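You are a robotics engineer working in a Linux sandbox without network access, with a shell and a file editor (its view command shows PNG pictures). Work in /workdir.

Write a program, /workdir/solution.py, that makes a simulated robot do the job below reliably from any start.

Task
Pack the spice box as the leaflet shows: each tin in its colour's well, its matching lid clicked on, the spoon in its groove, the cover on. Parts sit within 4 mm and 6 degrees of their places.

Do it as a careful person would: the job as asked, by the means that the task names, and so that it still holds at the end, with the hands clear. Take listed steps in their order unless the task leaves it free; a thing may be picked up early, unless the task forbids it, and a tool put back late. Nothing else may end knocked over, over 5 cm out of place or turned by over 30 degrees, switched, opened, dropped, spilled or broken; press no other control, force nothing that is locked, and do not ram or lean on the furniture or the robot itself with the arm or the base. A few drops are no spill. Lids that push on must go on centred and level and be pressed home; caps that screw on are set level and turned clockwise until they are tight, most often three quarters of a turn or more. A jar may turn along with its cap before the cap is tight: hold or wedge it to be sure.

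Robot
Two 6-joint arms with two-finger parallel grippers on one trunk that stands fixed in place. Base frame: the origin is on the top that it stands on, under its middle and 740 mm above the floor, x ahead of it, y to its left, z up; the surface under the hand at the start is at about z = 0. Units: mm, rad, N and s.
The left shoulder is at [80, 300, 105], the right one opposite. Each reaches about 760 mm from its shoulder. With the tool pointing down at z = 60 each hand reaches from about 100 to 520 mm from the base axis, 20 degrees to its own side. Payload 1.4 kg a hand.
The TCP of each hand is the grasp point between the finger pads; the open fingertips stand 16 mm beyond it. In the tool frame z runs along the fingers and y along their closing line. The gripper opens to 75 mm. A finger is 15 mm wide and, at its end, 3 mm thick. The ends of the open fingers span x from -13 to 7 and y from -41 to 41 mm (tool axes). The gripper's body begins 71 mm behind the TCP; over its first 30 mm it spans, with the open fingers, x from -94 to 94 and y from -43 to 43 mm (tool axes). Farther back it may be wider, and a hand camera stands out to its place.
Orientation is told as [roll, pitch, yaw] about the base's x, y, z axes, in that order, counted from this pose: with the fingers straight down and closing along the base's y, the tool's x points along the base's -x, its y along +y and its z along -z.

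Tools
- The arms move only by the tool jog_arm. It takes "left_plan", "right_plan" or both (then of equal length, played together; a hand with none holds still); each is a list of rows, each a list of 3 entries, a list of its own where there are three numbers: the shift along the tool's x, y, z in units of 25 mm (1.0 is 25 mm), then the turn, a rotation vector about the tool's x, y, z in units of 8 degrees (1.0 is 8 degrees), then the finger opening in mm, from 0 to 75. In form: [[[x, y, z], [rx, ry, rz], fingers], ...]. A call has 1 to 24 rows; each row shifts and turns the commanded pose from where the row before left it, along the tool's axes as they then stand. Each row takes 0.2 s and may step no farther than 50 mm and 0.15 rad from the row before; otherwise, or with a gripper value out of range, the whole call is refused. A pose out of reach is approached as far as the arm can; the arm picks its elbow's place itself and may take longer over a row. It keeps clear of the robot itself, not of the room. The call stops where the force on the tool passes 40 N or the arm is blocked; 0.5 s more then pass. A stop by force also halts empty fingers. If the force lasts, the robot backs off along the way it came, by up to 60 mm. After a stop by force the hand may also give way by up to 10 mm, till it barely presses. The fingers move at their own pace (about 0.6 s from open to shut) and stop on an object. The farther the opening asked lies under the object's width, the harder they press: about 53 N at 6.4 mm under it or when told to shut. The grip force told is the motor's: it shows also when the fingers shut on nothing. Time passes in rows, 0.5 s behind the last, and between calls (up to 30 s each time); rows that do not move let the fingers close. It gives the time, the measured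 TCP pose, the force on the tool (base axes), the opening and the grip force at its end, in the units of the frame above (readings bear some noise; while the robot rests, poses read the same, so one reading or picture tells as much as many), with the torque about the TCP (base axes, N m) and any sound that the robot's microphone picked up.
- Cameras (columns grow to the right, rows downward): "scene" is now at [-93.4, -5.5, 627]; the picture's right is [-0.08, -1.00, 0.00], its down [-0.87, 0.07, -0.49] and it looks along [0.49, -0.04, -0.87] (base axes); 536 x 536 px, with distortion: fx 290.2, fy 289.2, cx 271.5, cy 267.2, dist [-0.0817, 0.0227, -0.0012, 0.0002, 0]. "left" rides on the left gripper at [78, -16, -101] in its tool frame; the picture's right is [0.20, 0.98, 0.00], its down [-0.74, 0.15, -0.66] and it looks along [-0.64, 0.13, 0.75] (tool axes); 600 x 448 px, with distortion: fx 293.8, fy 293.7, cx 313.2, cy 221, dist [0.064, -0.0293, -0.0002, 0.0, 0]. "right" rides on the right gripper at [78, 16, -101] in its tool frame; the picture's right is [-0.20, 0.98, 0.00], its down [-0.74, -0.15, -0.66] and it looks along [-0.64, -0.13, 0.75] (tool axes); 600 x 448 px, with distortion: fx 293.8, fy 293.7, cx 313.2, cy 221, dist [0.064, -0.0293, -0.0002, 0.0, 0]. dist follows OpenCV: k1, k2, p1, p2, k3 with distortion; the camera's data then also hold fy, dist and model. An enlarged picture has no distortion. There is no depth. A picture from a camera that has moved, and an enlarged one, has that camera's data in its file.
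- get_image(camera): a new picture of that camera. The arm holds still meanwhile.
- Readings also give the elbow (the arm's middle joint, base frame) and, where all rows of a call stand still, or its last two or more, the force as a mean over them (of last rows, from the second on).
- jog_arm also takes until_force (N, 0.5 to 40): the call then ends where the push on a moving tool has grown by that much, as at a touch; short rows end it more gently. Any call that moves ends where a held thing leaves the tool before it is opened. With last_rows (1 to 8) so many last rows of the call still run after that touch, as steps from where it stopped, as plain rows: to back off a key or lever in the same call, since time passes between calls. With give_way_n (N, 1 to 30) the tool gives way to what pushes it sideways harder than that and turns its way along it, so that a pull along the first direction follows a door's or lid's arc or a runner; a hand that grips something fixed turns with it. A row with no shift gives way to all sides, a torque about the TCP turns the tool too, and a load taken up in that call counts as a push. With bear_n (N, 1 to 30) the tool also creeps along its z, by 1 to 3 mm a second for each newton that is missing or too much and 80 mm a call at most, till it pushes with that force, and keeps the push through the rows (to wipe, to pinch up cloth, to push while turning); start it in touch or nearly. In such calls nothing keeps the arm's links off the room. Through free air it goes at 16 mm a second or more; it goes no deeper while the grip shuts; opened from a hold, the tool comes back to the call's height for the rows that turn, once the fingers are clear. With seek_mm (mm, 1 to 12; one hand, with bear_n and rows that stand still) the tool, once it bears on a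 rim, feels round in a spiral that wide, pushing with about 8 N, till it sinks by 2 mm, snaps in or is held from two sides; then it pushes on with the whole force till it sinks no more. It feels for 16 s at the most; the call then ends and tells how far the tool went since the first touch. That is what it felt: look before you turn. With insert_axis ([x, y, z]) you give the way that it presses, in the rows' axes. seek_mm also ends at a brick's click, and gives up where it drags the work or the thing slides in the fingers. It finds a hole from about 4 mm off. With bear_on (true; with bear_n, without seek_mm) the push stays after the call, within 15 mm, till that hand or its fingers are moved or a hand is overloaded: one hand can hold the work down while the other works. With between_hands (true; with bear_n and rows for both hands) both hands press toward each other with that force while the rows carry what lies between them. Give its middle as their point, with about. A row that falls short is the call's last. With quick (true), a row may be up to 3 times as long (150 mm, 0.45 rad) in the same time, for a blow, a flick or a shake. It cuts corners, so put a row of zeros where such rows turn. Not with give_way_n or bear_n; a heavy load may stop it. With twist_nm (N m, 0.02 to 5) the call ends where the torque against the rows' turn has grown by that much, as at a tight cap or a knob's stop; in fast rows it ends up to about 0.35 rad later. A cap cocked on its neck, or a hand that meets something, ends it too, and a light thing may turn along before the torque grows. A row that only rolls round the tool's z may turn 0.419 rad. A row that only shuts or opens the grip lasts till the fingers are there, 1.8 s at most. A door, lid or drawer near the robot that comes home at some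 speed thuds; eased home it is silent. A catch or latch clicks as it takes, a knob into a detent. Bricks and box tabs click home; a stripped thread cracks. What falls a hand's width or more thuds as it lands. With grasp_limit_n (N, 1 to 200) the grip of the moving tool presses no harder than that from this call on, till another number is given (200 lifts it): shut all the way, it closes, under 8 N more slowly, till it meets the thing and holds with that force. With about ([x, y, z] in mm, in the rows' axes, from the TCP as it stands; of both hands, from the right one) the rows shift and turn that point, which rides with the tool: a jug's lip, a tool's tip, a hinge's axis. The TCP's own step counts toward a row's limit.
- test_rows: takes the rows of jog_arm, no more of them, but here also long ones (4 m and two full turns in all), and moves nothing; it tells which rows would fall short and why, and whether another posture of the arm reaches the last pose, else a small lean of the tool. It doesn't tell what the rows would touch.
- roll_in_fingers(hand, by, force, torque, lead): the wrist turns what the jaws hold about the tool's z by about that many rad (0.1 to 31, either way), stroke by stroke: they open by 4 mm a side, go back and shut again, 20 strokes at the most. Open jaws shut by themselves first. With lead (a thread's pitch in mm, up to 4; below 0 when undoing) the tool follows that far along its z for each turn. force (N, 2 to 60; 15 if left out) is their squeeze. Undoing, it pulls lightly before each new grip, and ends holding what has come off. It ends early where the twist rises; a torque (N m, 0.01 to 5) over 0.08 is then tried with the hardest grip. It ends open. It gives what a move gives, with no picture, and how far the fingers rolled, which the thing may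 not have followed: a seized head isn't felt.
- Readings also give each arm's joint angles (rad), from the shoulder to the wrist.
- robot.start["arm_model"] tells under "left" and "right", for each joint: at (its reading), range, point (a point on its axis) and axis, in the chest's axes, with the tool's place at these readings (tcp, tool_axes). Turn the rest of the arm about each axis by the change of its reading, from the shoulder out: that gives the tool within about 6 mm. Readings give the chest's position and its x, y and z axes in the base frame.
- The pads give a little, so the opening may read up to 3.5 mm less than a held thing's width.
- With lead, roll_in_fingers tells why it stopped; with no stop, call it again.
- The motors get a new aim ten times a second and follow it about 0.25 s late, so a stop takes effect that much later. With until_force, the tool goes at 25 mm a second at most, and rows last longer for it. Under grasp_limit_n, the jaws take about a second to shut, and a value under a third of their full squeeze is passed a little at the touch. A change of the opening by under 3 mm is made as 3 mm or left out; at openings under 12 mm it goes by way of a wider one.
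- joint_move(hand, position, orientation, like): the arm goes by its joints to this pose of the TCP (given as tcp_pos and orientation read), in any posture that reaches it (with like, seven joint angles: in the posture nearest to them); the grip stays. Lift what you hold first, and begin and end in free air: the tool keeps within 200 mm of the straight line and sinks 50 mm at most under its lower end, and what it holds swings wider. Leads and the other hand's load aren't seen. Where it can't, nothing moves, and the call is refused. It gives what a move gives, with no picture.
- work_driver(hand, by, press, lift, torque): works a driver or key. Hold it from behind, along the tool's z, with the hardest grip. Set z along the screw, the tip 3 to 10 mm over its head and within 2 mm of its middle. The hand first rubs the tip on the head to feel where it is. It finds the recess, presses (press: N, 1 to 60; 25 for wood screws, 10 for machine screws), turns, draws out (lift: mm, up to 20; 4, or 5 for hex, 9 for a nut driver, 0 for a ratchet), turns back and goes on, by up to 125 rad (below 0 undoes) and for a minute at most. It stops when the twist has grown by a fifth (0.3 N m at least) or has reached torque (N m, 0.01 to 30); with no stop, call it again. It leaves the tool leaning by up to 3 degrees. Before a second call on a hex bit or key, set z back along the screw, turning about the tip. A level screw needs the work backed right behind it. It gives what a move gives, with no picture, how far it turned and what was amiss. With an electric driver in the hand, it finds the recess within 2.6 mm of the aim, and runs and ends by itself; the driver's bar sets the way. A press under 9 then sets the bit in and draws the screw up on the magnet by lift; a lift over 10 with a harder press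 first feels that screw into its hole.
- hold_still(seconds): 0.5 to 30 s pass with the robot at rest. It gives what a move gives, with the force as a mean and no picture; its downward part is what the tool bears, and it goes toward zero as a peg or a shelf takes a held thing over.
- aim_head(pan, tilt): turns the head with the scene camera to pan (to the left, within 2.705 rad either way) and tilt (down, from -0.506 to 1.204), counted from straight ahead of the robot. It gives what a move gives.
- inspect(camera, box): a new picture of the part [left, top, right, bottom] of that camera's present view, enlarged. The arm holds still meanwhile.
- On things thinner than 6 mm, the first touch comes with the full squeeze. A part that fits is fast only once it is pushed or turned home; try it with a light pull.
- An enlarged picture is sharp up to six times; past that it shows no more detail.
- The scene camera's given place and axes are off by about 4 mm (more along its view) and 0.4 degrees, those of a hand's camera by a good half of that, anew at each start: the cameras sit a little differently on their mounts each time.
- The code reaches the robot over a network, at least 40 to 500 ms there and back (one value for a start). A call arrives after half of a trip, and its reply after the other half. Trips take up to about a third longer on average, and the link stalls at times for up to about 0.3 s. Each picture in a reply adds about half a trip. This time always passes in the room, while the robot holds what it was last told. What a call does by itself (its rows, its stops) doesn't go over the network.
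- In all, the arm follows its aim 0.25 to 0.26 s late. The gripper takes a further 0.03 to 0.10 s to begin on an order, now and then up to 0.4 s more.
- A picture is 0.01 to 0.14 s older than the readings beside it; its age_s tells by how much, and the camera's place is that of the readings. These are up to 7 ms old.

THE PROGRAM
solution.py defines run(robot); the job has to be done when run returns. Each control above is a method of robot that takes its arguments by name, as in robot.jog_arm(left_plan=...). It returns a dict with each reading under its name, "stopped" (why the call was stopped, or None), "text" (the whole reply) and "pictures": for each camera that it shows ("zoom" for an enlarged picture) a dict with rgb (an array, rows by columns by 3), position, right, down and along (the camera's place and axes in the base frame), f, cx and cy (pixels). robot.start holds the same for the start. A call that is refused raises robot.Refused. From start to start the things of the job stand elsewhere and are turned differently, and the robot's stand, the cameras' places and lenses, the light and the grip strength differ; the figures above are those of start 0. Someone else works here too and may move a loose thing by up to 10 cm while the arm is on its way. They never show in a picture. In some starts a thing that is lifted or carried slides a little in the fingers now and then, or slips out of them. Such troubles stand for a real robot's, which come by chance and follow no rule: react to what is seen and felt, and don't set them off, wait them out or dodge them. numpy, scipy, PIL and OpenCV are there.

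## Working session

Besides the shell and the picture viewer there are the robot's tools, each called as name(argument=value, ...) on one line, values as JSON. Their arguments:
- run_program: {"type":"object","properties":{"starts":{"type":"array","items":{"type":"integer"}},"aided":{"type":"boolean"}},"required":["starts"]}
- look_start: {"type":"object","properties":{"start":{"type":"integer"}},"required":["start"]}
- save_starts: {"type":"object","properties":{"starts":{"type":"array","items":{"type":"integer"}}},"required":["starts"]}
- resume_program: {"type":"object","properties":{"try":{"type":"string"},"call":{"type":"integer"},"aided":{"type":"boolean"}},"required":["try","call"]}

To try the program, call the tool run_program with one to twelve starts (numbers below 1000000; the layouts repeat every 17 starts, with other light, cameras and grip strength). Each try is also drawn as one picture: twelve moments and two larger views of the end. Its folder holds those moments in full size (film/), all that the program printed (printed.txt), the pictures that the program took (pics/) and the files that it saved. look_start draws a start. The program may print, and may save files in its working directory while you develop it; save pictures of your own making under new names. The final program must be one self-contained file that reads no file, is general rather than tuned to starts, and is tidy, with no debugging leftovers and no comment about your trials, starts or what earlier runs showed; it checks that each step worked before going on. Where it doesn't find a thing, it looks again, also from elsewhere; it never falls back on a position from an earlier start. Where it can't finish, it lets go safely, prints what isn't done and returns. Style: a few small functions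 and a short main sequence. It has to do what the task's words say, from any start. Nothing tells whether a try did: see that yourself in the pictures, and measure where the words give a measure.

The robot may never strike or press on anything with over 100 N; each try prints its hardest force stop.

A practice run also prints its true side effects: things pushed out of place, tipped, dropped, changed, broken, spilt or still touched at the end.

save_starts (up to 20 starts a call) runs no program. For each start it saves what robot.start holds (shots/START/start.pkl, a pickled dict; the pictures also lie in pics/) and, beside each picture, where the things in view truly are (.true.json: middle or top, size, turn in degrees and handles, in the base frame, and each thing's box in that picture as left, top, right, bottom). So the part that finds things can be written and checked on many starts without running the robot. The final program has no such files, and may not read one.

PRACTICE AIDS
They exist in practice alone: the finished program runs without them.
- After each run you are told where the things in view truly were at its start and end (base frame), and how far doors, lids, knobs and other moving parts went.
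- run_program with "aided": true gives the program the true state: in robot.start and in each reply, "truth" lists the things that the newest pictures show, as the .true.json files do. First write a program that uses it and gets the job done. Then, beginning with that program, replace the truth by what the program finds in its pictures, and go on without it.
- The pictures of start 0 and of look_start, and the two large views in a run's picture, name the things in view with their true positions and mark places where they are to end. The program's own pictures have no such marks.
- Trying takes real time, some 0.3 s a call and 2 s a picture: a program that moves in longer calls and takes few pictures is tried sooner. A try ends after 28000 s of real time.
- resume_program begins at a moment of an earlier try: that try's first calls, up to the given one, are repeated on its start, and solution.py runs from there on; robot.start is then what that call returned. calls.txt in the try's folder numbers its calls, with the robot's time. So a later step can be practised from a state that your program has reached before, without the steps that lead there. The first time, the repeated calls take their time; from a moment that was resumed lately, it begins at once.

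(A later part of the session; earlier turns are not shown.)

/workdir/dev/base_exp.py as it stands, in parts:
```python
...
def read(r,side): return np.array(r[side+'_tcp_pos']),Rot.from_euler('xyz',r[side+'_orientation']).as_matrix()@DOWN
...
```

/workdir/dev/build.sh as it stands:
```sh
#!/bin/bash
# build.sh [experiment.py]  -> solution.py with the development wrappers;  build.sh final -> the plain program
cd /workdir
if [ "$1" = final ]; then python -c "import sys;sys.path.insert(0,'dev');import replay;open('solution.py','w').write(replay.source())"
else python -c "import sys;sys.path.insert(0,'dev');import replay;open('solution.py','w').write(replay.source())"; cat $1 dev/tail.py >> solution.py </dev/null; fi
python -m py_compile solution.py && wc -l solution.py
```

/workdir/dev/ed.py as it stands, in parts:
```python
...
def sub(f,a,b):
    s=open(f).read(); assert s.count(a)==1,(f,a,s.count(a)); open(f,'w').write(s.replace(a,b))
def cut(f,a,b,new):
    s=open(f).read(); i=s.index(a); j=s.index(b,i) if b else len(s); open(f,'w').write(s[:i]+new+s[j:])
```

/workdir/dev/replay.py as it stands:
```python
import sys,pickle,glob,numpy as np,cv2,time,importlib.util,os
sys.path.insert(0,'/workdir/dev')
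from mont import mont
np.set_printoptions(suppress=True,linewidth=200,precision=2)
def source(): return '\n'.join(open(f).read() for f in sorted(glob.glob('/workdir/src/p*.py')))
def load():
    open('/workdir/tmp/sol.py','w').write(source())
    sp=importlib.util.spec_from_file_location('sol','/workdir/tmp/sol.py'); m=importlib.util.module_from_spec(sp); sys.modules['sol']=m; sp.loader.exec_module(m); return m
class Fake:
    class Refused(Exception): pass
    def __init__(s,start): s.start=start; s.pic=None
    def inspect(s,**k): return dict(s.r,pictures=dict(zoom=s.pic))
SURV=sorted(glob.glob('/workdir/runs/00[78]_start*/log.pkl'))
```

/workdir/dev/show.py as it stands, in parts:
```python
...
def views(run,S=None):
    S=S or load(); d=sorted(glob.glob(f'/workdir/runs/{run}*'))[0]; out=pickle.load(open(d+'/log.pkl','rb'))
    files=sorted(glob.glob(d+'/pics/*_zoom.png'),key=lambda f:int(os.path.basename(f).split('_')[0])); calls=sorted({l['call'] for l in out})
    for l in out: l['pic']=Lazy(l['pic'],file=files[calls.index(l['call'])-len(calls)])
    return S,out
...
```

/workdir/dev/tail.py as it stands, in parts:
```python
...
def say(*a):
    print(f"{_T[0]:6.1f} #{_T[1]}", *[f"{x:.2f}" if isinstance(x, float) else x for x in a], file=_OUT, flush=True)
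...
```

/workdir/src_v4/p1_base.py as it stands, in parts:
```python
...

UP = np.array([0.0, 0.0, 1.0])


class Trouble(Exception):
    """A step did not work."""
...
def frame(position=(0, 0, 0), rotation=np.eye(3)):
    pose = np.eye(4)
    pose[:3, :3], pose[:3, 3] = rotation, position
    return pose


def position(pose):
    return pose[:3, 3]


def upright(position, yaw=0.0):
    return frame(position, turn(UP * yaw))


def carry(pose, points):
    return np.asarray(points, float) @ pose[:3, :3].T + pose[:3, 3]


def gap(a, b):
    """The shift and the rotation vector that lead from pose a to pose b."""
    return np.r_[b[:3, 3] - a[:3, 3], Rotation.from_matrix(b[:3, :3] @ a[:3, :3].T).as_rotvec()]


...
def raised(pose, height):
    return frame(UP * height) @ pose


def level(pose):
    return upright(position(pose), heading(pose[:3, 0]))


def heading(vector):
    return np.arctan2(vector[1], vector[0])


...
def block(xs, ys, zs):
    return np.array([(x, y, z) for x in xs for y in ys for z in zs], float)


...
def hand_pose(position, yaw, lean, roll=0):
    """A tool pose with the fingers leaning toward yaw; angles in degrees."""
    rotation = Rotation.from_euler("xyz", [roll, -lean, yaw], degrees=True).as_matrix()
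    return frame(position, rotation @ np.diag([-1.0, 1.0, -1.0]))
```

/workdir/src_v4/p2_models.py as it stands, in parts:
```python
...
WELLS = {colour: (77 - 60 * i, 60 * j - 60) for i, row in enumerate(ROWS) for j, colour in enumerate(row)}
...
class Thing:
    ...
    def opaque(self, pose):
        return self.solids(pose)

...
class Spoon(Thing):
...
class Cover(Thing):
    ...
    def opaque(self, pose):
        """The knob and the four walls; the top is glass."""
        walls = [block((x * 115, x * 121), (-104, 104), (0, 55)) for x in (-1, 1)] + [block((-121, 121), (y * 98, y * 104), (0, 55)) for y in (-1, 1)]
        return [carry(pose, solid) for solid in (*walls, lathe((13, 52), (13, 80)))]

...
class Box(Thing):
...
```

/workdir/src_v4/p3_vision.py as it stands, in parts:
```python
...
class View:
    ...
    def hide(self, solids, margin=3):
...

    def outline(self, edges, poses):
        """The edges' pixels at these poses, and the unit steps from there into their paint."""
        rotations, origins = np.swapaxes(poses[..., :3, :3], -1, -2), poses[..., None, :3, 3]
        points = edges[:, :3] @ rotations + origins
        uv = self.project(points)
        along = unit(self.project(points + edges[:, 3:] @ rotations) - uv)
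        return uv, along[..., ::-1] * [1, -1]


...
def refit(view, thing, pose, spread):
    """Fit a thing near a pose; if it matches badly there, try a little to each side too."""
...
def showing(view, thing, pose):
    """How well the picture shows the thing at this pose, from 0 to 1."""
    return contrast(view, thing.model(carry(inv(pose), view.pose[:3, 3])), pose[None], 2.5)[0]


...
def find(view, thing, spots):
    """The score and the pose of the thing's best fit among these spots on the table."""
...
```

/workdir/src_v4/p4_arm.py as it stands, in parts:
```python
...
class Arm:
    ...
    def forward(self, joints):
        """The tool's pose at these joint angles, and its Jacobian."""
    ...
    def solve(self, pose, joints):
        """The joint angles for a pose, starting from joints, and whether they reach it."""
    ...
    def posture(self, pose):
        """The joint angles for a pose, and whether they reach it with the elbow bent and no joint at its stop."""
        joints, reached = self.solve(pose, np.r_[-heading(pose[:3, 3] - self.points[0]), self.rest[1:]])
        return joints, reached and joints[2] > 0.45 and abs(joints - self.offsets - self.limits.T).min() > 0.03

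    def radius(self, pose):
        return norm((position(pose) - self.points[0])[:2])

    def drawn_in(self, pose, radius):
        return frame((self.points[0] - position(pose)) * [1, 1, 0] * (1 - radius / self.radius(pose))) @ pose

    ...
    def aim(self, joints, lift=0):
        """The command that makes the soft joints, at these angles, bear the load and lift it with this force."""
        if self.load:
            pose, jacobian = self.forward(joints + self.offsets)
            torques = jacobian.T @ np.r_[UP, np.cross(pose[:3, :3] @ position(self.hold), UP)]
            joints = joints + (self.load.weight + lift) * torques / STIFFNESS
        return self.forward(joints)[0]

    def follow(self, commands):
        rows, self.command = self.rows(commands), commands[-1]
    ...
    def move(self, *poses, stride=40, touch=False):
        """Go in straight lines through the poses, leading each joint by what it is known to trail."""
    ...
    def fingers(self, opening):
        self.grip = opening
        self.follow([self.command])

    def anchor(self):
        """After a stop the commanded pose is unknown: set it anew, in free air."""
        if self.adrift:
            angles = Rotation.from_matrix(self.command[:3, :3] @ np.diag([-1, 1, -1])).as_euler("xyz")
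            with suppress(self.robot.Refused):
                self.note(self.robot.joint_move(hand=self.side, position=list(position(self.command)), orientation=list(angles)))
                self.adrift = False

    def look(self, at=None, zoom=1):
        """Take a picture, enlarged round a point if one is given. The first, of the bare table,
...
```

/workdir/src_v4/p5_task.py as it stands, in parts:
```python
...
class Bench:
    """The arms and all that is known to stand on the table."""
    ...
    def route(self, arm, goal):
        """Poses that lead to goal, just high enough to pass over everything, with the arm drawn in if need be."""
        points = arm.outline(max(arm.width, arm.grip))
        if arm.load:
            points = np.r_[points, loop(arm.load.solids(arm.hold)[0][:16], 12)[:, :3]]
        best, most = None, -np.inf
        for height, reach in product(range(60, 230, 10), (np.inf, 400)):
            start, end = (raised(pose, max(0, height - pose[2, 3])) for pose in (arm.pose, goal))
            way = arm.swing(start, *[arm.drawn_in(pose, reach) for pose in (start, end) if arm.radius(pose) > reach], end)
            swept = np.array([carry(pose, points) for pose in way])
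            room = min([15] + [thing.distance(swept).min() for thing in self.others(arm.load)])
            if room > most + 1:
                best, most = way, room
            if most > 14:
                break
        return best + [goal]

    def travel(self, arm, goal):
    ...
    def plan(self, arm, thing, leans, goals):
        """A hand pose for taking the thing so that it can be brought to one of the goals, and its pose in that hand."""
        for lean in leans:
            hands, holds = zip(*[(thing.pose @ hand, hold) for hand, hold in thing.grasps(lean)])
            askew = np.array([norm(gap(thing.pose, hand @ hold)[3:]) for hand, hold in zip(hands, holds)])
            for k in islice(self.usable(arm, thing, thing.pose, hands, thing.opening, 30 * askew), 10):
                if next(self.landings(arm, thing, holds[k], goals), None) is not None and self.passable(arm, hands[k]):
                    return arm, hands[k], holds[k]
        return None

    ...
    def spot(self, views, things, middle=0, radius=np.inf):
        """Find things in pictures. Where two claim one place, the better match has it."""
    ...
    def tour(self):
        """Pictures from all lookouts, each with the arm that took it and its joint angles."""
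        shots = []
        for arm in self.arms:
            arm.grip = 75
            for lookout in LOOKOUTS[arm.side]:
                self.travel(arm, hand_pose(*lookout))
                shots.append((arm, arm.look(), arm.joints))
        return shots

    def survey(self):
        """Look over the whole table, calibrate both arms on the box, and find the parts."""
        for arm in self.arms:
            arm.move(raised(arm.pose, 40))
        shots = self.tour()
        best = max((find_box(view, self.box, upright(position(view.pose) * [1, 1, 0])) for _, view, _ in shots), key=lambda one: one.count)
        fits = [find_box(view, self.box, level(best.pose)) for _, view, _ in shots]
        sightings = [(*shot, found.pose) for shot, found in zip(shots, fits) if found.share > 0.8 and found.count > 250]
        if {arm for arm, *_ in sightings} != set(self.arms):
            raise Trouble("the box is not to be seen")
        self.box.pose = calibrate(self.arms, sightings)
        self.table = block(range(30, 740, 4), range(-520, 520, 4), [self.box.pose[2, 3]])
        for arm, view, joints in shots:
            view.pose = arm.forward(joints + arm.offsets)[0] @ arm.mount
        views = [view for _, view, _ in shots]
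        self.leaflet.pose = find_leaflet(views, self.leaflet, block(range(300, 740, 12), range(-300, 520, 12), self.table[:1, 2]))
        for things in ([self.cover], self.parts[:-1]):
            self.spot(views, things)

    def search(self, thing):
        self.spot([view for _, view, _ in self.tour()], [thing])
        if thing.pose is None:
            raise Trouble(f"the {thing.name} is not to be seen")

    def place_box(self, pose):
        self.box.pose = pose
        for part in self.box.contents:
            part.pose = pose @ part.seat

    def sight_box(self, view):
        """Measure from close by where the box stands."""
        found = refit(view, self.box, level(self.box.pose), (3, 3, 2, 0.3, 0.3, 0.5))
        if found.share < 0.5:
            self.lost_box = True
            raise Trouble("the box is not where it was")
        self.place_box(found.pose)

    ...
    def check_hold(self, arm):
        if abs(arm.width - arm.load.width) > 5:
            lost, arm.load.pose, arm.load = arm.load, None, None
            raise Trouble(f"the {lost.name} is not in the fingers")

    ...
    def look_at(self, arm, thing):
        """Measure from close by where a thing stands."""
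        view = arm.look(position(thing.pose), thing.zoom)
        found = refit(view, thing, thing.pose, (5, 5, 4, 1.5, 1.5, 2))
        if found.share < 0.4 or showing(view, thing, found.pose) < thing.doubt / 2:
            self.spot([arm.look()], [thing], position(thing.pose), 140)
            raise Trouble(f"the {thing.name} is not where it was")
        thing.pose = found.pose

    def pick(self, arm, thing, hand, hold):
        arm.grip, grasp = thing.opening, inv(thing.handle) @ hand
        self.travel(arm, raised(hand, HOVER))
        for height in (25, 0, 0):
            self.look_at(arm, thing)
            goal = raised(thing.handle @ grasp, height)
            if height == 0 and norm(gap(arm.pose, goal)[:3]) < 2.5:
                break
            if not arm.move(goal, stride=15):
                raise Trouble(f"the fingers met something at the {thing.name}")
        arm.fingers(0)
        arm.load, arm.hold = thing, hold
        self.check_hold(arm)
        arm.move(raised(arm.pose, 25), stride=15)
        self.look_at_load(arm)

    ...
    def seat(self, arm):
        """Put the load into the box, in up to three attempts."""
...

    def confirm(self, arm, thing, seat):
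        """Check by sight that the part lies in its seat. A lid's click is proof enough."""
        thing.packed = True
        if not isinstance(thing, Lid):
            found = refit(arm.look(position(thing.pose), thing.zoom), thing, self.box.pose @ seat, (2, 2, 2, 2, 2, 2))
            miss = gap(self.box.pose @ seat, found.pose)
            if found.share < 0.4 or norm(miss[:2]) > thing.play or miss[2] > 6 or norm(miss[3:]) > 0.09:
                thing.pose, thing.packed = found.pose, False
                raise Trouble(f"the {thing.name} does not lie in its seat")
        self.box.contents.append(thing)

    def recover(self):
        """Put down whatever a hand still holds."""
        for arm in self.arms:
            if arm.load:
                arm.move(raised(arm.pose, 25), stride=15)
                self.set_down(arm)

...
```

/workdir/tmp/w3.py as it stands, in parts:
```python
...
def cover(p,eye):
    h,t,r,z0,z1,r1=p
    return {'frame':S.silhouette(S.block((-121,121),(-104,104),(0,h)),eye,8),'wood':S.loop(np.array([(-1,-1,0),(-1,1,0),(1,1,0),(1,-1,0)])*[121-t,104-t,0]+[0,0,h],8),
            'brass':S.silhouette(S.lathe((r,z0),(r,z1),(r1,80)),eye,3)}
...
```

```bash
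cd /workdir; cat dev/ed.py dev/tail.py dev/sum.py; python dev/sum.py '021_start104' 'at its end' 6 2 | cut -c1-260
```

```text
p1='src/p1_base.py'; p2='src/p2_models.py'; p3='src/p3_vision.py'; p4='src/p4_arm.py'; p5='src/p5_task.py'
def sub(f,a,b):
    s=open(f).read(); assert s.count(a)==1,(f,a,s.count(a)); open(f,'w').write(s.replace(a,b))
def cut(f,a,b,new):
    s=open(f).read(); i=s.index(a); j=s.index(b,i) if b else len(s); open(f,'w').write(s[:i]+new+s[j:])


# ======== development wrappers (not part of the final program)
import pickle as _pk, sys as _sys, traceback as _tb, time as _time
np.set_printoptions(suppress=True, linewidth=200, precision=1)
LOG = []
_OUT = open("out.txt", "w")
_T = [0.0, 0]
def say(*a):
    print(f"{_T[0]:6.1f} #{_T[1]}", *[f"{x:.2f}" if isinstance(x, float) else x for x in a], file=_OUT, flush=True)
class _Proxy:
    def __init__(s, r): s._r = r; s.start = r.start; s.Refused = r.Refused; s.truth = None
    def __getattr__(s, name):
        def call(**k):
            r = getattr(s._r, name)(**k); _T[1] += 1
            _T[0] = r.get("t", _T[0])
            if r.get("truth"): s.truth = r["truth"]
            odd = {a: b for a, b in r.items() if not a.startswith(("left_", "right_", "chest", "head", "left joints", "right joints")) and a not in ("text", "t", "pictures", "truth") and b is not None}
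            if name == "test_rows":
                if "would fall short" in r["text"]: say("   > test_rows", r["text"][:150])
            elif "bear_n" in k: say("   > bear", k["bear_n"], k.get("seek_mm", ""), "F", r["left_wrist_force"], "M", r["left_moment"], "at", r["left_tcp_pos"], {a: b for a, b in odd.items()})
            elif odd and name != "inspect": say("   >", name, {a: b for a, b in k.items() if "plan" not in a and a != "insert_axis"}, odd)
            return r
        return call
_vinit = View.__init__
def _vi(s, picture, pose, balance, *a, **k):
    _vinit(s, picture, pose, balance, *a, **k); s.id = len(LOG)
    LOG.append(dict(pic={a: b for a, b in picture.items() if a != "rgb"}, call=_T[1], pose=pose, balance=balance, t=_T[0], fits=[]))
View.__init__ = _vi
_look = Arm.look
def _lk(s, *a, **k):
    v = _look(s, *a, **k); LOG[v.id].update(clear=cv2.imencode(".png", np.uint8(v.clear))[1], side=s.side, joints=s.joints, hand=s.pose, width=s.width, who=_sys._getframe(1).f_code.co_name); return v
Arm.look = _lk
_refit = refit
def refit(view, thing, pose, spread, *a, **k):
    F = _refit(view, thing, pose, spread, *a, **k); who = _sys._getframe(1).f_code.co_name
    LOG[view.id]["pose"] = view.pose
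    if who != "find" or showing(view, thing, F.pose) > .3:
        LOG[view.id]["fits"].append(dict(name=thing.name, who=who, model={p: np.float32(e) for p, e in thing.model(carry(inv(pose), view.pose[:3, 3])).items()}, prior=pose, spread=spread, pose=F.pose, share=F.share, count=F.count, clear=cv2.imencode(".png", np.uint8(view.clear))[1]))
    if who not in ("find", "find_box"):
        g = gap(pose, F.pose); say("      fit", who, thing.name, f"v{view.id} {F.share:.2f}/{F.count} sc{showing(view, thing, F.pose):.2f}", "d", g[:3], np.degrees(g[3:]), "at", F.pose[:3, 3])
    return F
_move = Arm.move
MOVES = []
def _mv(s, *p, **k):
    r = _move(s, *p, **k); g = gap(p[-1], s.pose); MOVES.append((s.side, _T[0], *s.dbg, g, s.width, k, s.joints, np.r_[s.reply[s.side + '_wrist_force'], s.reply[s.side + '_moment']], _T[1]))
    say("      move", s.side[0], _sys._getframe(1).f_code.co_name, p[-1][:3, 3], "err", g[:3], np.degrees(g[3:]), "F", s.reply[s.side + "_wrist_force"], "w", s.width); return r
Arm.move = _mv
_press = Arm.press
def _pr(s, force):
    a = s.pose @ s.hold; r = _press(s, force); g = gap(a, s.pose @ s.hold)
    say("      press", force, "d", g[:3], np.degrees(g[3:]), "F", s.reply[s.side + "_wrist_force"], "w", s.width, s.heard); return r
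Arm.press = _pr
def _ypl(P):
    e = Rotation.from_matrix(P[:3, :3] @ np.diag([-1, 1, -1])).as_euler("xyz", degrees=True); return f"yaw {e[2]:.0f} lean {-e[1]:.0f} roll {e[0]:.0f}"
def _wrap(name, before=None, after=None):
    f = getattr(Bench, name)
    def g(s, *a, **k):
        if before: before(s, *a, **k)
        try: r = f(s, *a, **k)
        except Trouble as e:
            if name in ("advance", "recover"): say("TROUBLE", e)
            raise
        if after: after(s, *a, **k)
        return r
    setattr(Bench, name, g)
_wrap("advance", lambda s, t: say("== advance", t.name, None if t.pose is None else t.pose[:3, 3]))
_wrap("recover")
_wrap("search", lambda s, t: say("  SEARCH", t.name))
_wrap("pick", lambda s, arm, t, hand, hold: say("  pick", arm.side, t.name, hand[:3, 3], _ypl(hand)))
_wrap("seat", lambda s, arm: say("  seat", arm.load.name))
_wrap("press_home", lambda s, arm, seat: say("  press_home from", gap(seat, arm.pose @ arm.hold) * [1, 1, 1, 57, 57, 57]))
_wrap("set_down", lambda s, arm: say("  set_down", arm.load.name))
_wrap("let_go", lambda s, arm: say("  let_go", _ypl(arm.pose), "in box", (inv(s.box.pose @ arm.load.seat) @ arm.pose @ arm.hold)[:3, 3], "F", arm.reply[arm.side + "_wrist_force"]))
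_wrap("spot", None, lambda s, v, ts, *a: say("   spot", *[f"{t.name}{None if t.pose is None else t.pose[:3, 3].round().astype(int)}" for t in ts]))
_wrap("survey", None, lambda s: LOG[0].update(box=s.box.pose, offsets=[a.offsets for a in s.arms], mounts=[a.mount for a in s.arms], found={t.name: t.pose for t in s.parts}) or say("box", s.box.pose[:3, 3], np.degrees(heading(s.box.pose[:3, 0])), *[np.degrees(a.offsets) for a in s.arms]))
_run = run
def run(robot):
    try: _run(_Proxy(robot))
    except Exception: say(_tb.format_exc()); print("CRASH", _tb.format_exc()[-300:])
    _pk.dump(MOVES, open("moves.pkl", "wb")); _pk.dump(LOG, open("log.pkl", "wb"))
# sum.py RUNGLOB [pattern] [before] : compact view of out.txt
import sys,glob,re
pat=sys.argv[2] if len(sys.argv)>2 else 'TROUBLE|SEARCH|stopped|out of reach|Traceback'; nb=int(sys.argv[3]) if len(sys.argv)>3 else 0; mx=int(sys.argv[4]) if len(sys.argv)>4 else 14
for d in sorted(glob.glob('/workdir/runs/'+sys.argv[1]+'*')):
    L=[l.rstrip() for l in open(d+'/out.txt') if 'test_rows' not in l]; print(d.split('/')[-1],L[-1][:12]); n=0; last=-1
    for i,l in enumerate(L):
        if re.search(pat,l):
            for j in range(max(i-nb,last+1),i+1):
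                n+=1
                if n<=mx: print(re.sub(r'\s+',' ',L[j])[:165])
            last=i
    if n>mx: print('  ...',n-mx,'more')
021_start104  907.9 #825 
 322.1 #270 fit look_at yellow lid v87 0.94/96 sc0.75 d [-0.1 -0.1 0.4] [-0.1 0.2 -0.1] at [164.1 228.2 -1.6]
 323.5 #271 move l pick [162.1 227.8 28.2] err [-1.5 -1.5 -0.4] [0.2 0.3 0. ] F [0.7, -0.8, 0.5] w 39.80
  ... 8 more
```

```bash
cd /workdir; cat dev/dry.py; ls runs | tail -20; python - <<'E'
import pickle,numpy as np
L=pickle.load(open('runs/021_start104/log.pkl','rb'))
print(type(L), L.keys() if isinstance(L,dict) else len(L))
E
```

```text
# dry run of the planning and moving code against a perfect arm with perfect sight
import sys; sys.path.insert(0,'/workdir/dev')
from replay import *
S=load()
D=pickle.load(open('/workdir/tmp/surv.pkl','rb'))
for k in map(int,sys.argv[1:]):
    f,box,views,truth=D[k]; start=pickle.load(open(f,'rb'))['start']
    class R:
        def test_rows(s,**k): return dict(text='')
    r=R(); r.start=start; B=S.Bench(r); B.box.pose=box; B.table=S.block(range(30,740,4),range(-520,520,4),[box[2,3]])
    for v in views: v.colour=v.colour.astype(np.float32); v.clear=v.clear.astype(np.float32); v.maps={}
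    t0=time.time(); B.spot(views,[B.cover]); B.spot(views,B.parts[:-1]); print(f,time.time()-t0)
    B.clear_for=lambda a:None
    for t in B.parts:
        if t.pose is None: print(t.name,'MISSING'); continue
        for n in range(2):
            t0=time.time()
            direct=B.plan(B.left,t,t.leans,[box@t.seat]); near=min(B.arms,key=lambda a:np.linalg.norm(t.pose[:3,3]-a.points[0]))
            p=direct or B.plan(near,t,(*t.leans,35,40,45,50),B.free_places(t))
            if p is None: print(t.name,t.pose[:3,3],'NO PLAN'); break
            arm,hand,hold,goal=p; e=S.Rotation.from_matrix(hand[:3,:3]@np.diag([-1,1,-1])).as_euler('xyz',degrees=True)
            room=min(o.distance(S.carry(hand,arm.outline(t.opening))).min() for o in B.others(t)+B.posts)
            print(f'{t.name:11}',t.pose[:2,3].round(),arm.side,e.round(),f'room {room:.0f}','' if direct else goal[:2,3],f'{time.time()-t0:.1f}s')
            t.pose=goal
            if direct: break
    for v in views: v.colour=None
017_start17
017_start20
017_start31
018_start17
018_start31
019_start20
020_start100
020_start101
020_start102
020_start103
020_start104
020_start105
021_start101
021_start102
021_start104
021_start106
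021_start107
021_start108
021_start109
021_start110
<class 'list'> 237
```

```bash
cd /workdir; grep -h "at its end" runs/021_start*/out.txt | grep -v test_rows | cut -c1-330 | head; python dev/sum.py '021_start1' 'stopped|out of reach' 0 6 | cut -c1-200; python - <<'E'
import pickle,numpy as np,glob
f=sorted(glob.glob('/workdir/shots/*/start.pkl'))[0]
s=pickle.load(open(f,'rb'))
print(np.round(s['arm_model']['left']['range'],2).tolist())
E
```

```text
 330.0 #277    > jog_arm {} {'left hand out of reach, approached as far as the arm can': 'row 13 (row 13: joint 4 at its end (1 is at the shoulder); short by 9.0 mm and 0.017 rad)'}
 330.9 #278    > jog_arm {} {'left hand out of reach, approached as far as the arm can': 'row 1 (row 1: joint 4 at its end (1 is at the shoulder); short by 10.0 mm and 0.017 rad)'}
021_start101  763.9 #686 
 675.9 #605 > jog_arm {} {'stopped': 'stopped in row 16 (left hand): the force on the tool passed its limit at 62 N (the readings are from after the stop); the comma
 675.9 #605 TROUBLE the left arm was stopped on its way
021_start102  793.8 #723 
 517.7 #470 > jog_arm {} {'stopped': 'stopped in row 9 (right hand): the held thing left the tool; the commanded pose is now the measured one', 'stopped in row 9 (ri
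021_start104  907.9 #825 
 330.0 #277 > jog_arm {} {'left hand out of reach, approached as far as the arm can': 'row 13 (row 13: joint 4 at its end (1 is at the shoulder); short by 9.0 mm and
 330.0 #277 TROUBLE the left arm was stopped on its way
 330.9 #278 > jog_arm {} {'left hand out of reach, approached as far as the arm can': 'row 1 (row 1: joint 4 at its end (1 is at the shoulder); short by 10.0 mm and 
 493.8 #424 > jog_arm {} {'stopped': 'stopped in row 17 (right hand): the force on the tool passed its limit at 47 N (the readings are from after the stop); the comm
 493.8 #424 TROUBLE the right arm was stopped on its way
 657.4 #568 > jog_arm {} {'right hand out of reach, approached as far as the arm can': "row 2 (row 2: the arm would meet the robot's body; short by 7.0 mm and 0.0 ra
021_start106  928.5 #774 
021_start107 1498.9 #982 
 698.7 #463 > jog_arm {} {'right hand out of reach, approached as far as the arm can': "row 1 (row 1: the arm would meet the robot's body; short by 13.0 mm and 0.035
 775.5 #547 > jog_arm {} {'stopped': 'stopped in row 5 (left hand): the held thing left the tool; the commanded pose is now the measured one', 'stopped in row 5 (lef
021_start108  950.9 #676 
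021_start109  904.4 #768 
 782.6 #663 > jog_arm {} {'stopped': 'stopped in row 11 (left hand): the force on the tool passed its limit at 49 N (the readings are from after the stop); the comma
 782.6 #663 TROUBLE the left arm was stopped on its way
 863.6 #730 > jog_arm {} {'stopped': 'stopped in row 14 (left hand): the force on the tool passed its limit at 54 N (the readings are from after the stop); the comma
 863.6 #730 TROUBLE the left arm was stopped on its way
021_start110  994.2 #730 
 311.1 #207 > jog_arm {} {'left hand out of reach, approached as far as the arm can': "row 1 (row 1: the arm would meet the robot's body; short by 3.0 mm and 0.0 rad
 785.0 #576 > jog_arm {} {'stopped': 'stopped in row 12 (left hand): the force on the tool passed its limit at 47 N (the readings are from after the stop); the comma
 785.0 #576 TROUBLE the left arm was stopped on its way
[[-2.58, 3.02], [-1.54, 2.06], [0.0, 0.0], [0.03, 3.05], [-1.54, 1.54], [0.03, 3.11], [-2.06, 2.06]]
```

```bash
cd /workdir; cat > tmp/e1.py <<'E'
import sys; sys.path.insert(0,'dev')
from ed import *
sub(p1,'''    return frame(position, rotation @ np.diag([-1.0, 1.0, -1.0]))
''','''    return frame(position, rotation @ FINGERS_DOWN)


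def hand_angles(pose):
    """The yaw, lean and roll of a tool pose, in degrees."""
    return Rotation.from_matrix(pose[:3, :3] @ FINGERS_DOWN).as_euler("xyz", degrees=True)[::-1] * [1, -1, 1]

''')
sub(p1,'''UP = np.array([0.0, 0.0, 1.0])
''','''UP = np.array([0.0, 0.0, 1.0])
FINGERS_DOWN = np.diag([-1.0, 1.0, -1.0])
''')
cut(p4,'    def drawn_in(self','    def outline(self','''    def polar(self, pose):
        """The nearest pose in reach as radius and bearing from the shoulder, height, and hand angles from that bearing."""
        pose = self.forward(self.posture(pose)[0])[0]
        bearing = heading(position(pose) - self.points[0])
        return np.r_[self.radius(pose), bearing, pose[2, 3], hand_angles(upright((0, 0, 0), -bearing) @ pose)]

    def swing(self, start, end, reach):
        """Poses that lead in an arc from start to end, with the arm drawn in to this reach on the way."""
        start, end = self.polar(start), self.polar(end)
        way = [start]
        for stop in (np.r_[min(start[0], reach), start[1:]], np.r_[min(end[0], reach), end[1:]], end):
            count = int(np.ceil(norm((stop - way[-1]) * [1, stop[0], 1, 5, 5, 5]) / 38))
            way.extend(np.linspace(way[-1], stop, count + 1)[1:])
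        shoulder = self.points[0] * [1, 1, 0]
        return [upright(shoulder, bearing) @ hand_pose((radius, 0, z), *angles) for radius, bearing, z, *angles in way]

''')
sub(p4,'''        return self.forward(joints)[0]

    def follow''','''        return self.forward(np.clip(joints, *self.limits.T))[0]

    def follow''')
sub(p4,'''            angles = Rotation.from_matrix(self.command[:3, :3] @ np.diag([-1, 1, -1])).as_euler("xyz")
''','''            angles = np.radians(hand_angles(self.command))[::-1] * [1, -1, 1]
''')
sub(p5,'''            start, end = (raised(pose, max(0, height - pose[2, 3])) for pose in (arm.pose, goal))
            way = arm.swing(start, *[arm.drawn_in(pose, reach) for pose in (start, end) if arm.radius(pose) > reach], end)
''','''            way = arm.swing(*[raised(pose, max(0, height - pose[2, 3])) for pose in (arm.pose, goal)], reach)
''')
sub(p5,'''        for lean in leans:
            hands, holds''','''        arm.grip = thing.opening
        for lean in leans:
            hands, holds''')
sub(p5,'''        arm.grip, grasp = thing.opening, inv(thing.handle) @ hand
''','''        grasp = inv(thing.handle) @ hand
''')
sub(p5,'showing(view, thing, found.pose) < thing.doubt / 2:','showing(view, thing, found.pose) < thing.doubt / 4:')
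E
python tmp/e1.py; python - <<'E'
import sys; sys.path.insert(0,'/workdir/dev')
import pickle,numpy as np
# showing scores seen in look_at: true sightings against wrong ones
import glob,re
rows=[]
for f in glob.glob('/workdir/runs/02[01]_*/out.txt'):
    L=open(f).read().split('\n')
    for i,l in enumerate(L):
        m=re.search(r'fit look_at (\w+ ?\w*) v\d+ ([\d.]+)/(\d+) sc([-\d.]+)',l)
        if m:
            bad=any('not where it was' in x for x in L[i+1:i+4])
            rows.append((m[1],float(m[2]),int(m[3]),float(m[4]),bad,f.split('/')[-2],l[:12]))
rows.sort(key=lambda r:r[3])
for r in rows[:32]: print(r)
print(len(rows))
E
```

```text
('white lid', 0.65, 66, -0.05, True, '020_start101', ' 412.2 #353 ')
('spoon', 0.34, 64, -0.04, True, '020_start101', ' 884.6 #762 ')
('spoon', 0.61, 106, -0.04, True, '020_start105', '1043.0 #712 ')
('yellow lid', 0.04, 4, -0.03, True, '021_start104', ' 250.6 #193 ')
('spoon', 0.03, 6, -0.01, True, '020_start101', ' 799.9 #693 ')
('red tin', 0.08, 11, -0.01, True, '021_start106', '  96.1 #45  ')
('black tin', 0.13, 17, 0.0, True, '021_start109', ' 119.5 #70  ')
('purple lid', 0.34, 35, -0.0, True, '020_start104', ' 724.5 #642 ')
('spoon', 0.04, 8, -0.0, True, '020_start104', ' 872.5 #761 ')
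('black tin', 0.07, 9, -0.0, True, '020_start102', ' 115.0 #70  ')
('orange lid', 0.08, 8, -0.0, True, '020_start102', ' 817.9 #722 ')
('spoon', 0.0, 0, -0.0, True, '020_start102', ' 989.4 #856 ')
('spoon', 0.55, 99, 0.0, True, '020_start102', '1078.0 #924 ')
('purple tin', 0.0, 0, 0.0, True, '020_start105', ' 799.7 #531 ')
('orange tin', 0.18, 24, 0.02, True, '021_start107', ' 852.8 #591 ')
('spoon', 0.52, 91, 0.04, True, '020_start100', ' 744.0 #654 ')
('purple lid', 0.36, 37, 0.05, True, '020_start101', ' 702.2 #607 ')
('white tin', 0.09, 12, 0.08, True, '020_start100', ' 293.1 #237 ')
('spoon', 0.31, 57, 0.12, True, '020_start104', '1016.9 #859 ')
('spoon', 0.26, 48, 0.12, True, '020_start104', '1361.3 #1081')
('spoon', 0.94, 175, 0.12, True, '021_start107', '1054.4 #741 ')
('cover', 0.8, 111, 0.16, False, '021_start109', ' 879.5 #747 ')
('spoon', 0.26, 49, 0.16, True, '020_start104', '1085.4 #903 ')
('spoon', 0.27, 47, 0.16, True, '020_start104', '1292.3 #1037')
('orange lid', 0.74, 75, 0.16, True, '020_start102', ' 881.5 #768 ')
('purple lid', 0.58, 56, 0.18, False, '020_start104', ' 799.4 #693 ')
('cover', 0.93, 140, 0.18, False, '021_start108', ' 921.1 #655 ')
('cover', 0.92, 125, 0.18, False, '021_start110', ' 962.6 #708 ')
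('cover', 0.97, 119, 0.19, False, '021_start109', ' 855.2 #724 ')
('spoon', 0.31, 58, 0.19, True, '020_start104', '1154.6 #947 ')
('spoon', 0.95, 175, 0.19, False, '021_start107', '1052.2 #739 ')
('cover', 0.91, 122, 0.2, False, '021_start106', ' 903.7 #755 ')
1137
```

```bash
cd /workdir; python - <<'E'
import glob,re
for f in sorted(glob.glob('/workdir/runs/0[12][0-9]_*/out.txt')):
    if f.split('/')[-2][:3]<'015': continue
    L=[l for l in open(f).read().split('\n') if 'test_rows' not in l]
    tp=None
    for i,l in enumerate(L):
        if re.search(r'move . pick',l): tp=(float(l[:7].split()[0]),re.search(r'pick (\[.*?\])',l)[1])
        if 'not in the fingers' in l:
            prev=[x for x in L[max(0,i-4):i] if ' move ' in x][-1]
            left=[x for x in L[max(0,i-4):i] if 'left the tool' in x]
            print(f.split('/')[-2],l[:7],re.search(r'the (.*) is not',l)[1],'| last pick move',tp,'|',re.sub(r'\s+',' ',re.search(r'move (.*?\])',prev)[1]), re.search(r'row \d+',left[0])[0] if left else '')
E
```

```text
015_start20  379.2  red lid | last pick move (348.5, '[198.7   3.4  52.9]') | l travel [198.6 2.8 70.7] 
015_start22  104.8  red tin | last pick move (97.1, '[415.6 368.4  57.4]') | l travel [237.3 -55.9 78.3] 
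020_start102  248.9  yellow tin | last pick move (247.2, '[356.9 253.8  60.1]') | l travel [461.6 150.7 87.9] row 4
020_start102  361.7  black lid | last pick move (359.5, '[465.2 -68.1  46.4]') | l travel [452.1 87.9 108.6] row 5
020_start103  657.1  purple lid | last pick move (656.0, '[666.1 208.1  18.9]') | l pick [666.1 208.1 18.9] 
020_start103  883.0  cover | last pick move (883.0, '[ 253.7 -138.3  102.8]') | l pick [ 253.7 -138.3 102.8] row 2
020_start104  608.4  orange tin | last pick move (605.9, '[191.9 -16.2  66.5]') | l travel [366.3 153.9 93. ] row 6
020_start104  949.9  spoon | last pick move (947.4, '[617.6 287.2  42.9]') | l travel [313.8 114.4 84.2] row 5
020_start105  158.3  black tin | last pick move (149.0, '[ 335.8 -392.2   65.6]') | r set_down [197.4 -3.6 31.8] row 1
020_start105  417.2  brown tin | last pick move (414.2, '[344.5 368.8  63.2]') | l travel [402.9 52.3 93.4] row 5
021_start102  517.7  orange tin | last pick move (514.5, '[ 148.2 -384.3   61.3]') | r travel [198.8 -43.7 81. ] row 9
021_start107  775.5  orange tin | last pick move (772.2, '[194.  -77.6  67.8]') | l travel [339.7 168.2 91.4] row 5
```

```bash
cd /workdir; grep -h "fit confirm \(spoon\|cover\)" runs/021_*/out.txt | sed 's/  */ /g' | cut -c1-130; grep -h "fit confirm .* tin" runs/021_*/out.txt | python -c "
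import sys,re,numpy as np
R=[]
for l in sys.stdin:
    m=re.search(r'v\d+ ([\d.]+)/(\d+) sc([-\d.]+) d \[(.*?)\] \[(.*?)\]',l); R.append([float(m[1]),float(m[3]),*map(float,m[4].split()),*map(float,m[5].split())])
R=np.array(R); np.set_printoptions(precision=2,suppress=True); print(len(R),R.min(0),R.max(0),R.std(0))"
```

```text
 712.2 #640 fit confirm spoon v198 0.88/164 sc0.12 d [0.2 1.4 1.1] [0.2 1.2 0.3] at [309.2 111.1 18. ]
 760.2 #685 fit confirm cover v211 0.96/164 sc0.33 d [-0.9 0.2 1.2] [0.1 0.4 0.1] at [400.7 108. 11.5]
 741.4 #675 fit confirm spoon v217 0.95/165 sc0.11 d [ 0.7 -0.9 1. ] [-0.2 0.6 -0.2] at [288.5 106.6 19.2]
 790.0 #722 fit confirm cover v231 0.95/160 sc0.33 d [0.5 0.9 0.6] [ 0. 0.2 -0.2] at [380. 95.3 12.8]
 851.4 #779 fit confirm spoon v223 0.91/163 sc0.16 d [-1.5 -0.2 1. ] [0.2 0.6 0.3] at [310. 104.1 19.3]
 903.8 #824 fit confirm cover v236 0.96/162 sc0.45 d [0.3 1.1 1.1] [-0. -0. 0.1] at [401.5 86.9 14.1]
 869.8 #728 fit confirm spoon v220 0.93/140 sc0.16 d [-1.2 -0.9 0.9] [ 0.1 1.1 -0.1] at [324.4 102.4 18.5]
 924.4 #773 fit confirm cover v233 0.99/149 sc0.39 d [ 0.6 -0. 1.4] [0.1 0.3 0.1] at [418. 103.3 12.7]
1049.3 #736 fit confirm spoon v220 0.96/174 sc0.15 d [-3.1 -3. 0.4] [-0.1 1.1 -2.2] at [296.6 101.6 19.9]
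 881.8 #628 fit confirm spoon v197 0.93/169 sc0.18 d [-0.2 -0.1 0.9] [ 0. 1. -0.] at [304.9 101.3 21.3]
 946.6 #675 fit confirm cover v211 0.97/153 sc0.34 d [-0.5 -0.2 0.4] [-0. 0.2 -0.3] at [396.5 109.3 15.3]
 822.5 #697 fit confirm spoon v222 0.89/161 sc0.22 d [1.1 1.3 1.4] [0. 1. 0.1] at [305.6 105. 21. ]
 900.3 #767 fit confirm cover v241 0.95/145 sc0.33 d [-0.1 2.5 0.1] [0.2 0.2 0.7] at [397. 106.8 15.2]
 924.3 #681 fit confirm spoon v203 0.93/167 sc0.11 d [ 0.9 -0.3 0.8] [-0.2 0.6 -0.1] at [282.6 94.2 21.6]
 989.7 #729 fit confirm cover v217 0.97/148 sc0.26 d [-0.6 -1.1 -0.3] [-0.2 0.2 0.3] at [375.3 96.6 15.7]
72 [ 0.73  0.02 -1.7  -2.3  -1.8  -1.   -1.8  -3.1 ] [1.   0.64 2.3  2.4  2.7  1.4  0.8  2.6 ] [0.07 0.16 0.84 0.98 0.9  0.35 0.59 0.91]
```

```bash
cd /workdir; cat > tmp/e2.py <<'E'
import sys; sys.path.insert(0,'dev')
from ed import *
cut(p5,'    def search(self, thing):','    def place_box','''    def ledges(self, thing):
        """Spots off the table at which a dropped part may have come to rest: on the box, in it, or on the cover."""
        tops = [carry(big.pose, block(range(-116, 117, 4), range(-100, 101, 4), [big.shape[0][3]]))
                for big in (self.box, self.cover) if big.pose is not None]
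        seats = [(x, y, thing.seat[2, 3] + z) for x, y in (*WELLS.values(), thing.seat[:2, 3]) for z in (0, 4, 8)]
        return np.vstack([*tops, carry(self.box.pose, seats)])

    def search(self, thing):
        """Look for a part all over the table and, failing that, on what stands there."""
        self.spot([view for _, view, _ in self.tour()], [thing])
        if thing.pose is None:
            score, pose = max((find(view, thing, self.ledges(thing)) for _, view, _ in self.tour()), key=lambda one: one[0])
            if score < thing.doubt / 2:
                raise Trouble(f"the {thing.name} is not to be seen")
            thing.pose = pose

''')
cut(p5,'    def confirm(self','    def recover','''    def confirm(self, arm, thing, seat):
        """Check by sight that the part lies in its seat. A lid's click is proof enough."""
        thing.packed = True
        if not isinstance(thing, Lid):
            view = arm.look(position(thing.pose), thing.zoom)
            found = refit(view, thing, self.box.pose @ seat, (2, 2, 2, 2, 2, 2))
            view.hide(thing.opaque(found.pose))
            miss = gap(refit(view, self.box, self.box.pose, (2, 2, 2, 0.3, 0.3, 0.5)).pose @ seat, found.pose)
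            if found.share < 0.4 or norm(miss[:2]) > thing.play or miss[2] > 6 or norm(miss[3:]) > 0.09:
                thing.pose, thing.packed = found.pose, False
                raise Trouble(f"the {thing.name} does not lie in its seat")
        self.box.contents.append(thing)

''')
E
python tmp/e2.py; cat dev/show.py | head -40; cat dev/replay.py | head -40
```

```text
# show.py run ids... : overlays of logged fits
import sys; sys.path.insert(0,'/workdir/dev')
from replay import *
class Lazy(dict):
    def __missing__(s,k): return cv2.imread(s['file'])[...,::-1].copy()
def views(run,S=None):
    S=S or load(); d=sorted(glob.glob(f'/workdir/runs/{run}*'))[0]; out=pickle.load(open(d+'/log.pkl','rb'))
    files=sorted(glob.glob(d+'/pics/*_zoom.png'),key=lambda f:int(os.path.basename(f).split('_')[0])); calls=sorted({l['call'] for l in out})
    for l in out: l['pic']=Lazy(l['pic'],file=files[calls.index(l['call'])-len(calls)])
    return S,out
def view(S,l):
    v=S.View(l['pic'],l['pose'],l['balance'])
    if 'clear' in l: v.clear=np.float32(cv2.imdecode(l['clear'],0))
    return v
def overlay(S,l,fits=None):
    v=S.View(l['pic'],l['pose'],l['balance']); im=l['pic']['rgb']
    for f in (l['fits'] if fits is None else fits):
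        for p,e in f['model'].items():
            for u in v.outline(e,f['pose'])[0]: cv2.circle(im,tuple(np.clip(u,-999,999).round().astype(int)),1,(0,255,0) if f['share']>.5 else (255,0,255),-1)
    return im
if __name__=='__main__':
    S=load(); ims=[]; L=None
    for a in sys.argv[1:]:
        if '_' in a: L=views(a,S)[1]; continue
        if a.startswith('t'): t=float(a[1:]); i=int(np.argmin([abs(l['t']-t)-1e-6*k for k,l in enumerate(L)]))
        else: i=int(a)
        im=overlay(S,L[i]); cv2.putText(im,f"{i} t{L[i]['t']:.0f}",(4,20),0,.7,(255,255,255),2); ims.append(im)
    n=len(ims); mont(ims,'/workdir/tmp/a.png',min(n,2) if n in(1,2,4) else 3 if n<=9 else 4,1 if n<=4 else .8 if n<=9 else .65)
import sys,pickle,glob,numpy as np,cv2,time,importlib.util,os
sys.path.insert(0,'/workdir/dev')
from mont import mont
np.set_printoptions(suppress=True,linewidth=200,precision=2)
def source(): return '\n'.join(open(f).read() for f in sorted(glob.glob('/workdir/src/p*.py')))
def load():
    open('/workdir/tmp/sol.py','w').write(source())
    sp=importlib.util.spec_from_file_location('sol','/workdir/tmp/sol.py'); m=importlib.util.module_from_spec(sp); sys.modules['sol']=m; sp.loader.exec_module(m); return m
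class Fake:
    class Refused(Exception): pass
    def __init__(s,start): s.start=start; s.pic=None
    def inspect(s,**k): return dict(s.r,pictures=dict(zoom=s.pic))
SURV=sorted(glob.glob('/workdir/runs/00[78]_start*/log.pkl'))
```

```bash
cd /workdir; cat > tmp/cf.py <<'E'
import sys; sys.path.insert(0,'/workdir/dev')
from show import *
S=load(); R=[]
for run in sorted(glob.glob('/workdir/runs/021_*')):
    run=run.split('/')[-1]; _,L=views(run,S)
    parts=[kind(c) for row in S.ROWS for kind in (S.Tin,S.Lid) for c in row]+[S.Spoon(),S.Cover()]; names=[p.name for p in parts]
    box=S.Box()
    for l in L:
        for f in l['fits']:
            if f['who']=='sight_box': box.pose=f['pose']
            if f['who']=='confirm':
                k=names.index(f['name']); t=parts[k]; box.contents=parts[:k]
                for p in box.contents: p.pose=box.pose@p.seat
                v=view(S,l); v.hide(t.opaque(f['pose'])); b=S.refit(v,box,box.pose,(2,2,2,.3,.3,.5))
                m=S.gap(b.pose@S.inv(box.pose)@f['prior'],f['pose']); m0=S.gap(f['prior'],f['pose'])
                if 'tin' in t.name: R.append(np.r_[b.share,b.count,m[:3],np.degrees(m[3:])])
                else: print(run,t.name,f'{b.share:.2f}/{b.count}',m[:3],np.degrees(m[3:]),'old',m0[:3])
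R=np.array(R); print(R.min(0),R.max(0),R.std(0),sep='\n')
E
python tmp/cf.py
```

```text
021_start101 spoon 0.92/85 [0.14 0.21 0.43] [-0.02  0.97  0.01] old [0.24 1.36 1.09]
021_start101 cover 0.82/75 [-0.65 -0.51  1.14] [ 0.16  0.12 -0.05] old [-0.92  0.16  1.25]
021_start102 spoon 1.00/84 [ 0.22 -1.31 -0.15] [-0.24  0.2  -0.36] old [ 0.66 -0.88  0.95]
021_start102 cover 0.91/83 [ 0.33 -0.23  1.01] [ 0.01  0.03 -0.38] old [0.53 0.89 0.58]
021_start104 spoon 0.99/84 [-0.14 -0.65  0.06] [-0.11  0.57  0.41] old [-1.49 -0.2   1.01]
021_start104 cover 0.85/81 [0.59 0.76 1.17] [ 0.09 -0.08  0.09] old [0.35 1.08 1.07]
021_start106 spoon 0.97/96 [-0.77 -0.59 -0.07] [-0.2   0.48 -0.26] old [-1.18 -0.87  0.92]
021_start106 cover 0.90/82 [ 1.14 -0.83  1.21] [ 0.11  0.17 -0.12] old [ 0.6  -0.02  1.38]
021_start107 spoon 0.98/93 [-1.76 -0.95 -0.23] [-0.41  0.56 -1.99] old [-3.06 -3.02  0.38]
021_start108 spoon 1.00/96 [-0.24 -1.08 -0.09] [-0.25  0.28 -0.29] old [-0.2  -0.09  0.92]
021_start108 cover 0.87/79 [ 0.21 -0.47  1.17] [ 0.01  0.05 -0.28] old [-0.45 -0.18  0.37]
021_start109 spoon 1.00/87 [0.16 0.2  0.01] [-0.29  0.42 -0.27] old [1.12 1.33 1.45]
021_start109 cover 0.89/68 [-0.39  0.39  1.1 ] [0.19 0.14 0.37] old [-0.07  2.49  0.13]
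021_start110 spoon 1.00/85 [ 0.36 -1.04 -0.09] [-0.3   0.58 -0.23] old [ 0.93 -0.32  0.79]
021_start110 cover 0.86/82 [ 0.38 -0.2   0.84] [-0.06  0.05  0.39] old [-0.61 -1.13 -0.31]
[ 0.88 75.   -0.95 -1.15 -1.75 -1.04 -1.8  -2.97]
[  1.   175.     1.77   1.12   1.81   1.66   0.82   2.42]
[ 0.03 23.39  0.63  0.56  0.7   0.39  0.56  0.89]
```

```bash
cd /workdir; cat > tmp/rt.py <<'E'
import sys; sys.path.insert(0,'/workdir/dev')
from show import *
S=load()
st=pickle.load(open(sorted(glob.glob('/workdir/shots/*/start.pkl'))[0],'rb'))
class R: start=st
B=S.Bench(R)
bad=0;n=0;rows=[]
for run in sorted(glob.glob('/workdir/runs/021_*')):
    M=pickle.load(open(run+'/moves.pkl','rb'))
    last={}
    for m in M:
        arm=B.left if m[0]=='left' else B.right; P=arm.forward(m[8])[0]
        if m[0] in last and np.linalg.norm(P[:3,3]-last[m[0]][:3,3])>100:
            A=last[m[0]]
            for h,reach in ((60,np.inf),(130,np.inf),(130,400)):
                a,b=[S.raised(p,max(0,h-p[2,3])) for p in (A,P)]
                way=arm.swing(a,b,reach); ok=[arm.solve(p,arm.posture(p)[0])[1] for p in way]
                J=np.array([arm.posture(p)[0] for p in way])
                n+=1; rows.append((len(way),abs(np.diff(J,axis=0)).max(),min(p[2,3] for p in way)-min(a[2,3],b[2,3]),J[:,2].min(),abs(J[:,None]-arm.limits.T).min()))
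                if not all(ok):
                    bad+=1
                    if bad<12: print(run[-8:],m[1],h,reach,arm.polar(a),arm.polar(b),np.flatnonzero(~np.array(ok)),len(way))
        last[m[0]]=P
    if n>900: break
R_=np.array(rows); print(n,bad,R_.min(0),R_.max(0),np.percentile(R_,[1,50,99],axis=0),sep='\n')
E
time python tmp/rt.py
```

```text
1020
0
[  4.     0.05 -14.91   0.27   0.  ]
[25.    0.66  0.84  2.17  0.81]
[[  5.     0.07 -11.24   0.28   0.01]
 [  9.     0.12  -0.     1.31   0.19]
 [ 20.     0.61   0.     1.92   0.68]]
real	0m27.072s
user	0m26.877s
sys	0m0.057s
```

```bash
cd /workdir; cat > tmp/e3.py <<'E'
import sys; sys.path.insert(0,'dev')
from ed import *
sub(p5,'''        for arm in self.arms:
            arm.move(raised(arm.pose, 40))
        shots = self.tour()
''','''        shots = self.tour()
''')
sub(p5,'''        shots = []
        for arm in self.arms:
''','''        shots = []
        for arm in self.arms:
            arm.anchor()
            arm.move(raised(arm.pose, 40))
        for arm in self.arms:
''')
E
python tmp/e3.py
cat > dev/x_drop.py <<'E'


# experiment: drop things over the box and the cover
_SAB = {"red tin": ("seat", 0, 0, 26), "black tin": ("box", -60, 30, 28 + 15), "yellow tin": ("cover", 60, 50, 55 + 10),
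        "red lid": ("seat", 0, 0, 14), "black lid": ("box", -20, -25, 28 + 15), "spoon": ("seat", 0, 0, 16), "cover": ("seat", 0, 0, 20)}
_line_up = Bench.line_up
def _lu(s, arm, seat):
    _line_up(s, arm, seat)
    if arm.load.name in _SAB:
        where, x, y, z = _SAB.pop(arm.load.name)
        if where == "seat": goal = raised(s.box.pose @ seat, z)
        else:
            big = s.box if where == "box" else s.cover
            if big is s.cover:
                x, y = min([(a * x, b * y) for a in (-1, 1) for b in (-1, 1)], key=lambda p: arm.radius(big.pose @ frame((*p, 0))))
            goal = level(arm.pose @ arm.hold); goal[:3, 3] = carry(big.pose, (x, y, z))
            if not arm.posture(goal @ inv(arm.hold))[1]: return say("SABOTAGE skipped", where)
        say("SABOTAGE", arm.load.name, where, goal[:3, 3])
        s.travel(arm, goal @ inv(arm.hold)) if where != "seat" else arm.move(goal @ inv(arm.hold))
        arm.fingers(arm.width + 8); arm.move(raised(arm.pose, 15)); arm.fingers(0); s.check_hold(arm)
Bench.line_up = _lu
E
dev/build.sh dev/x_drop.py
```

```text
1224 solution.py
```

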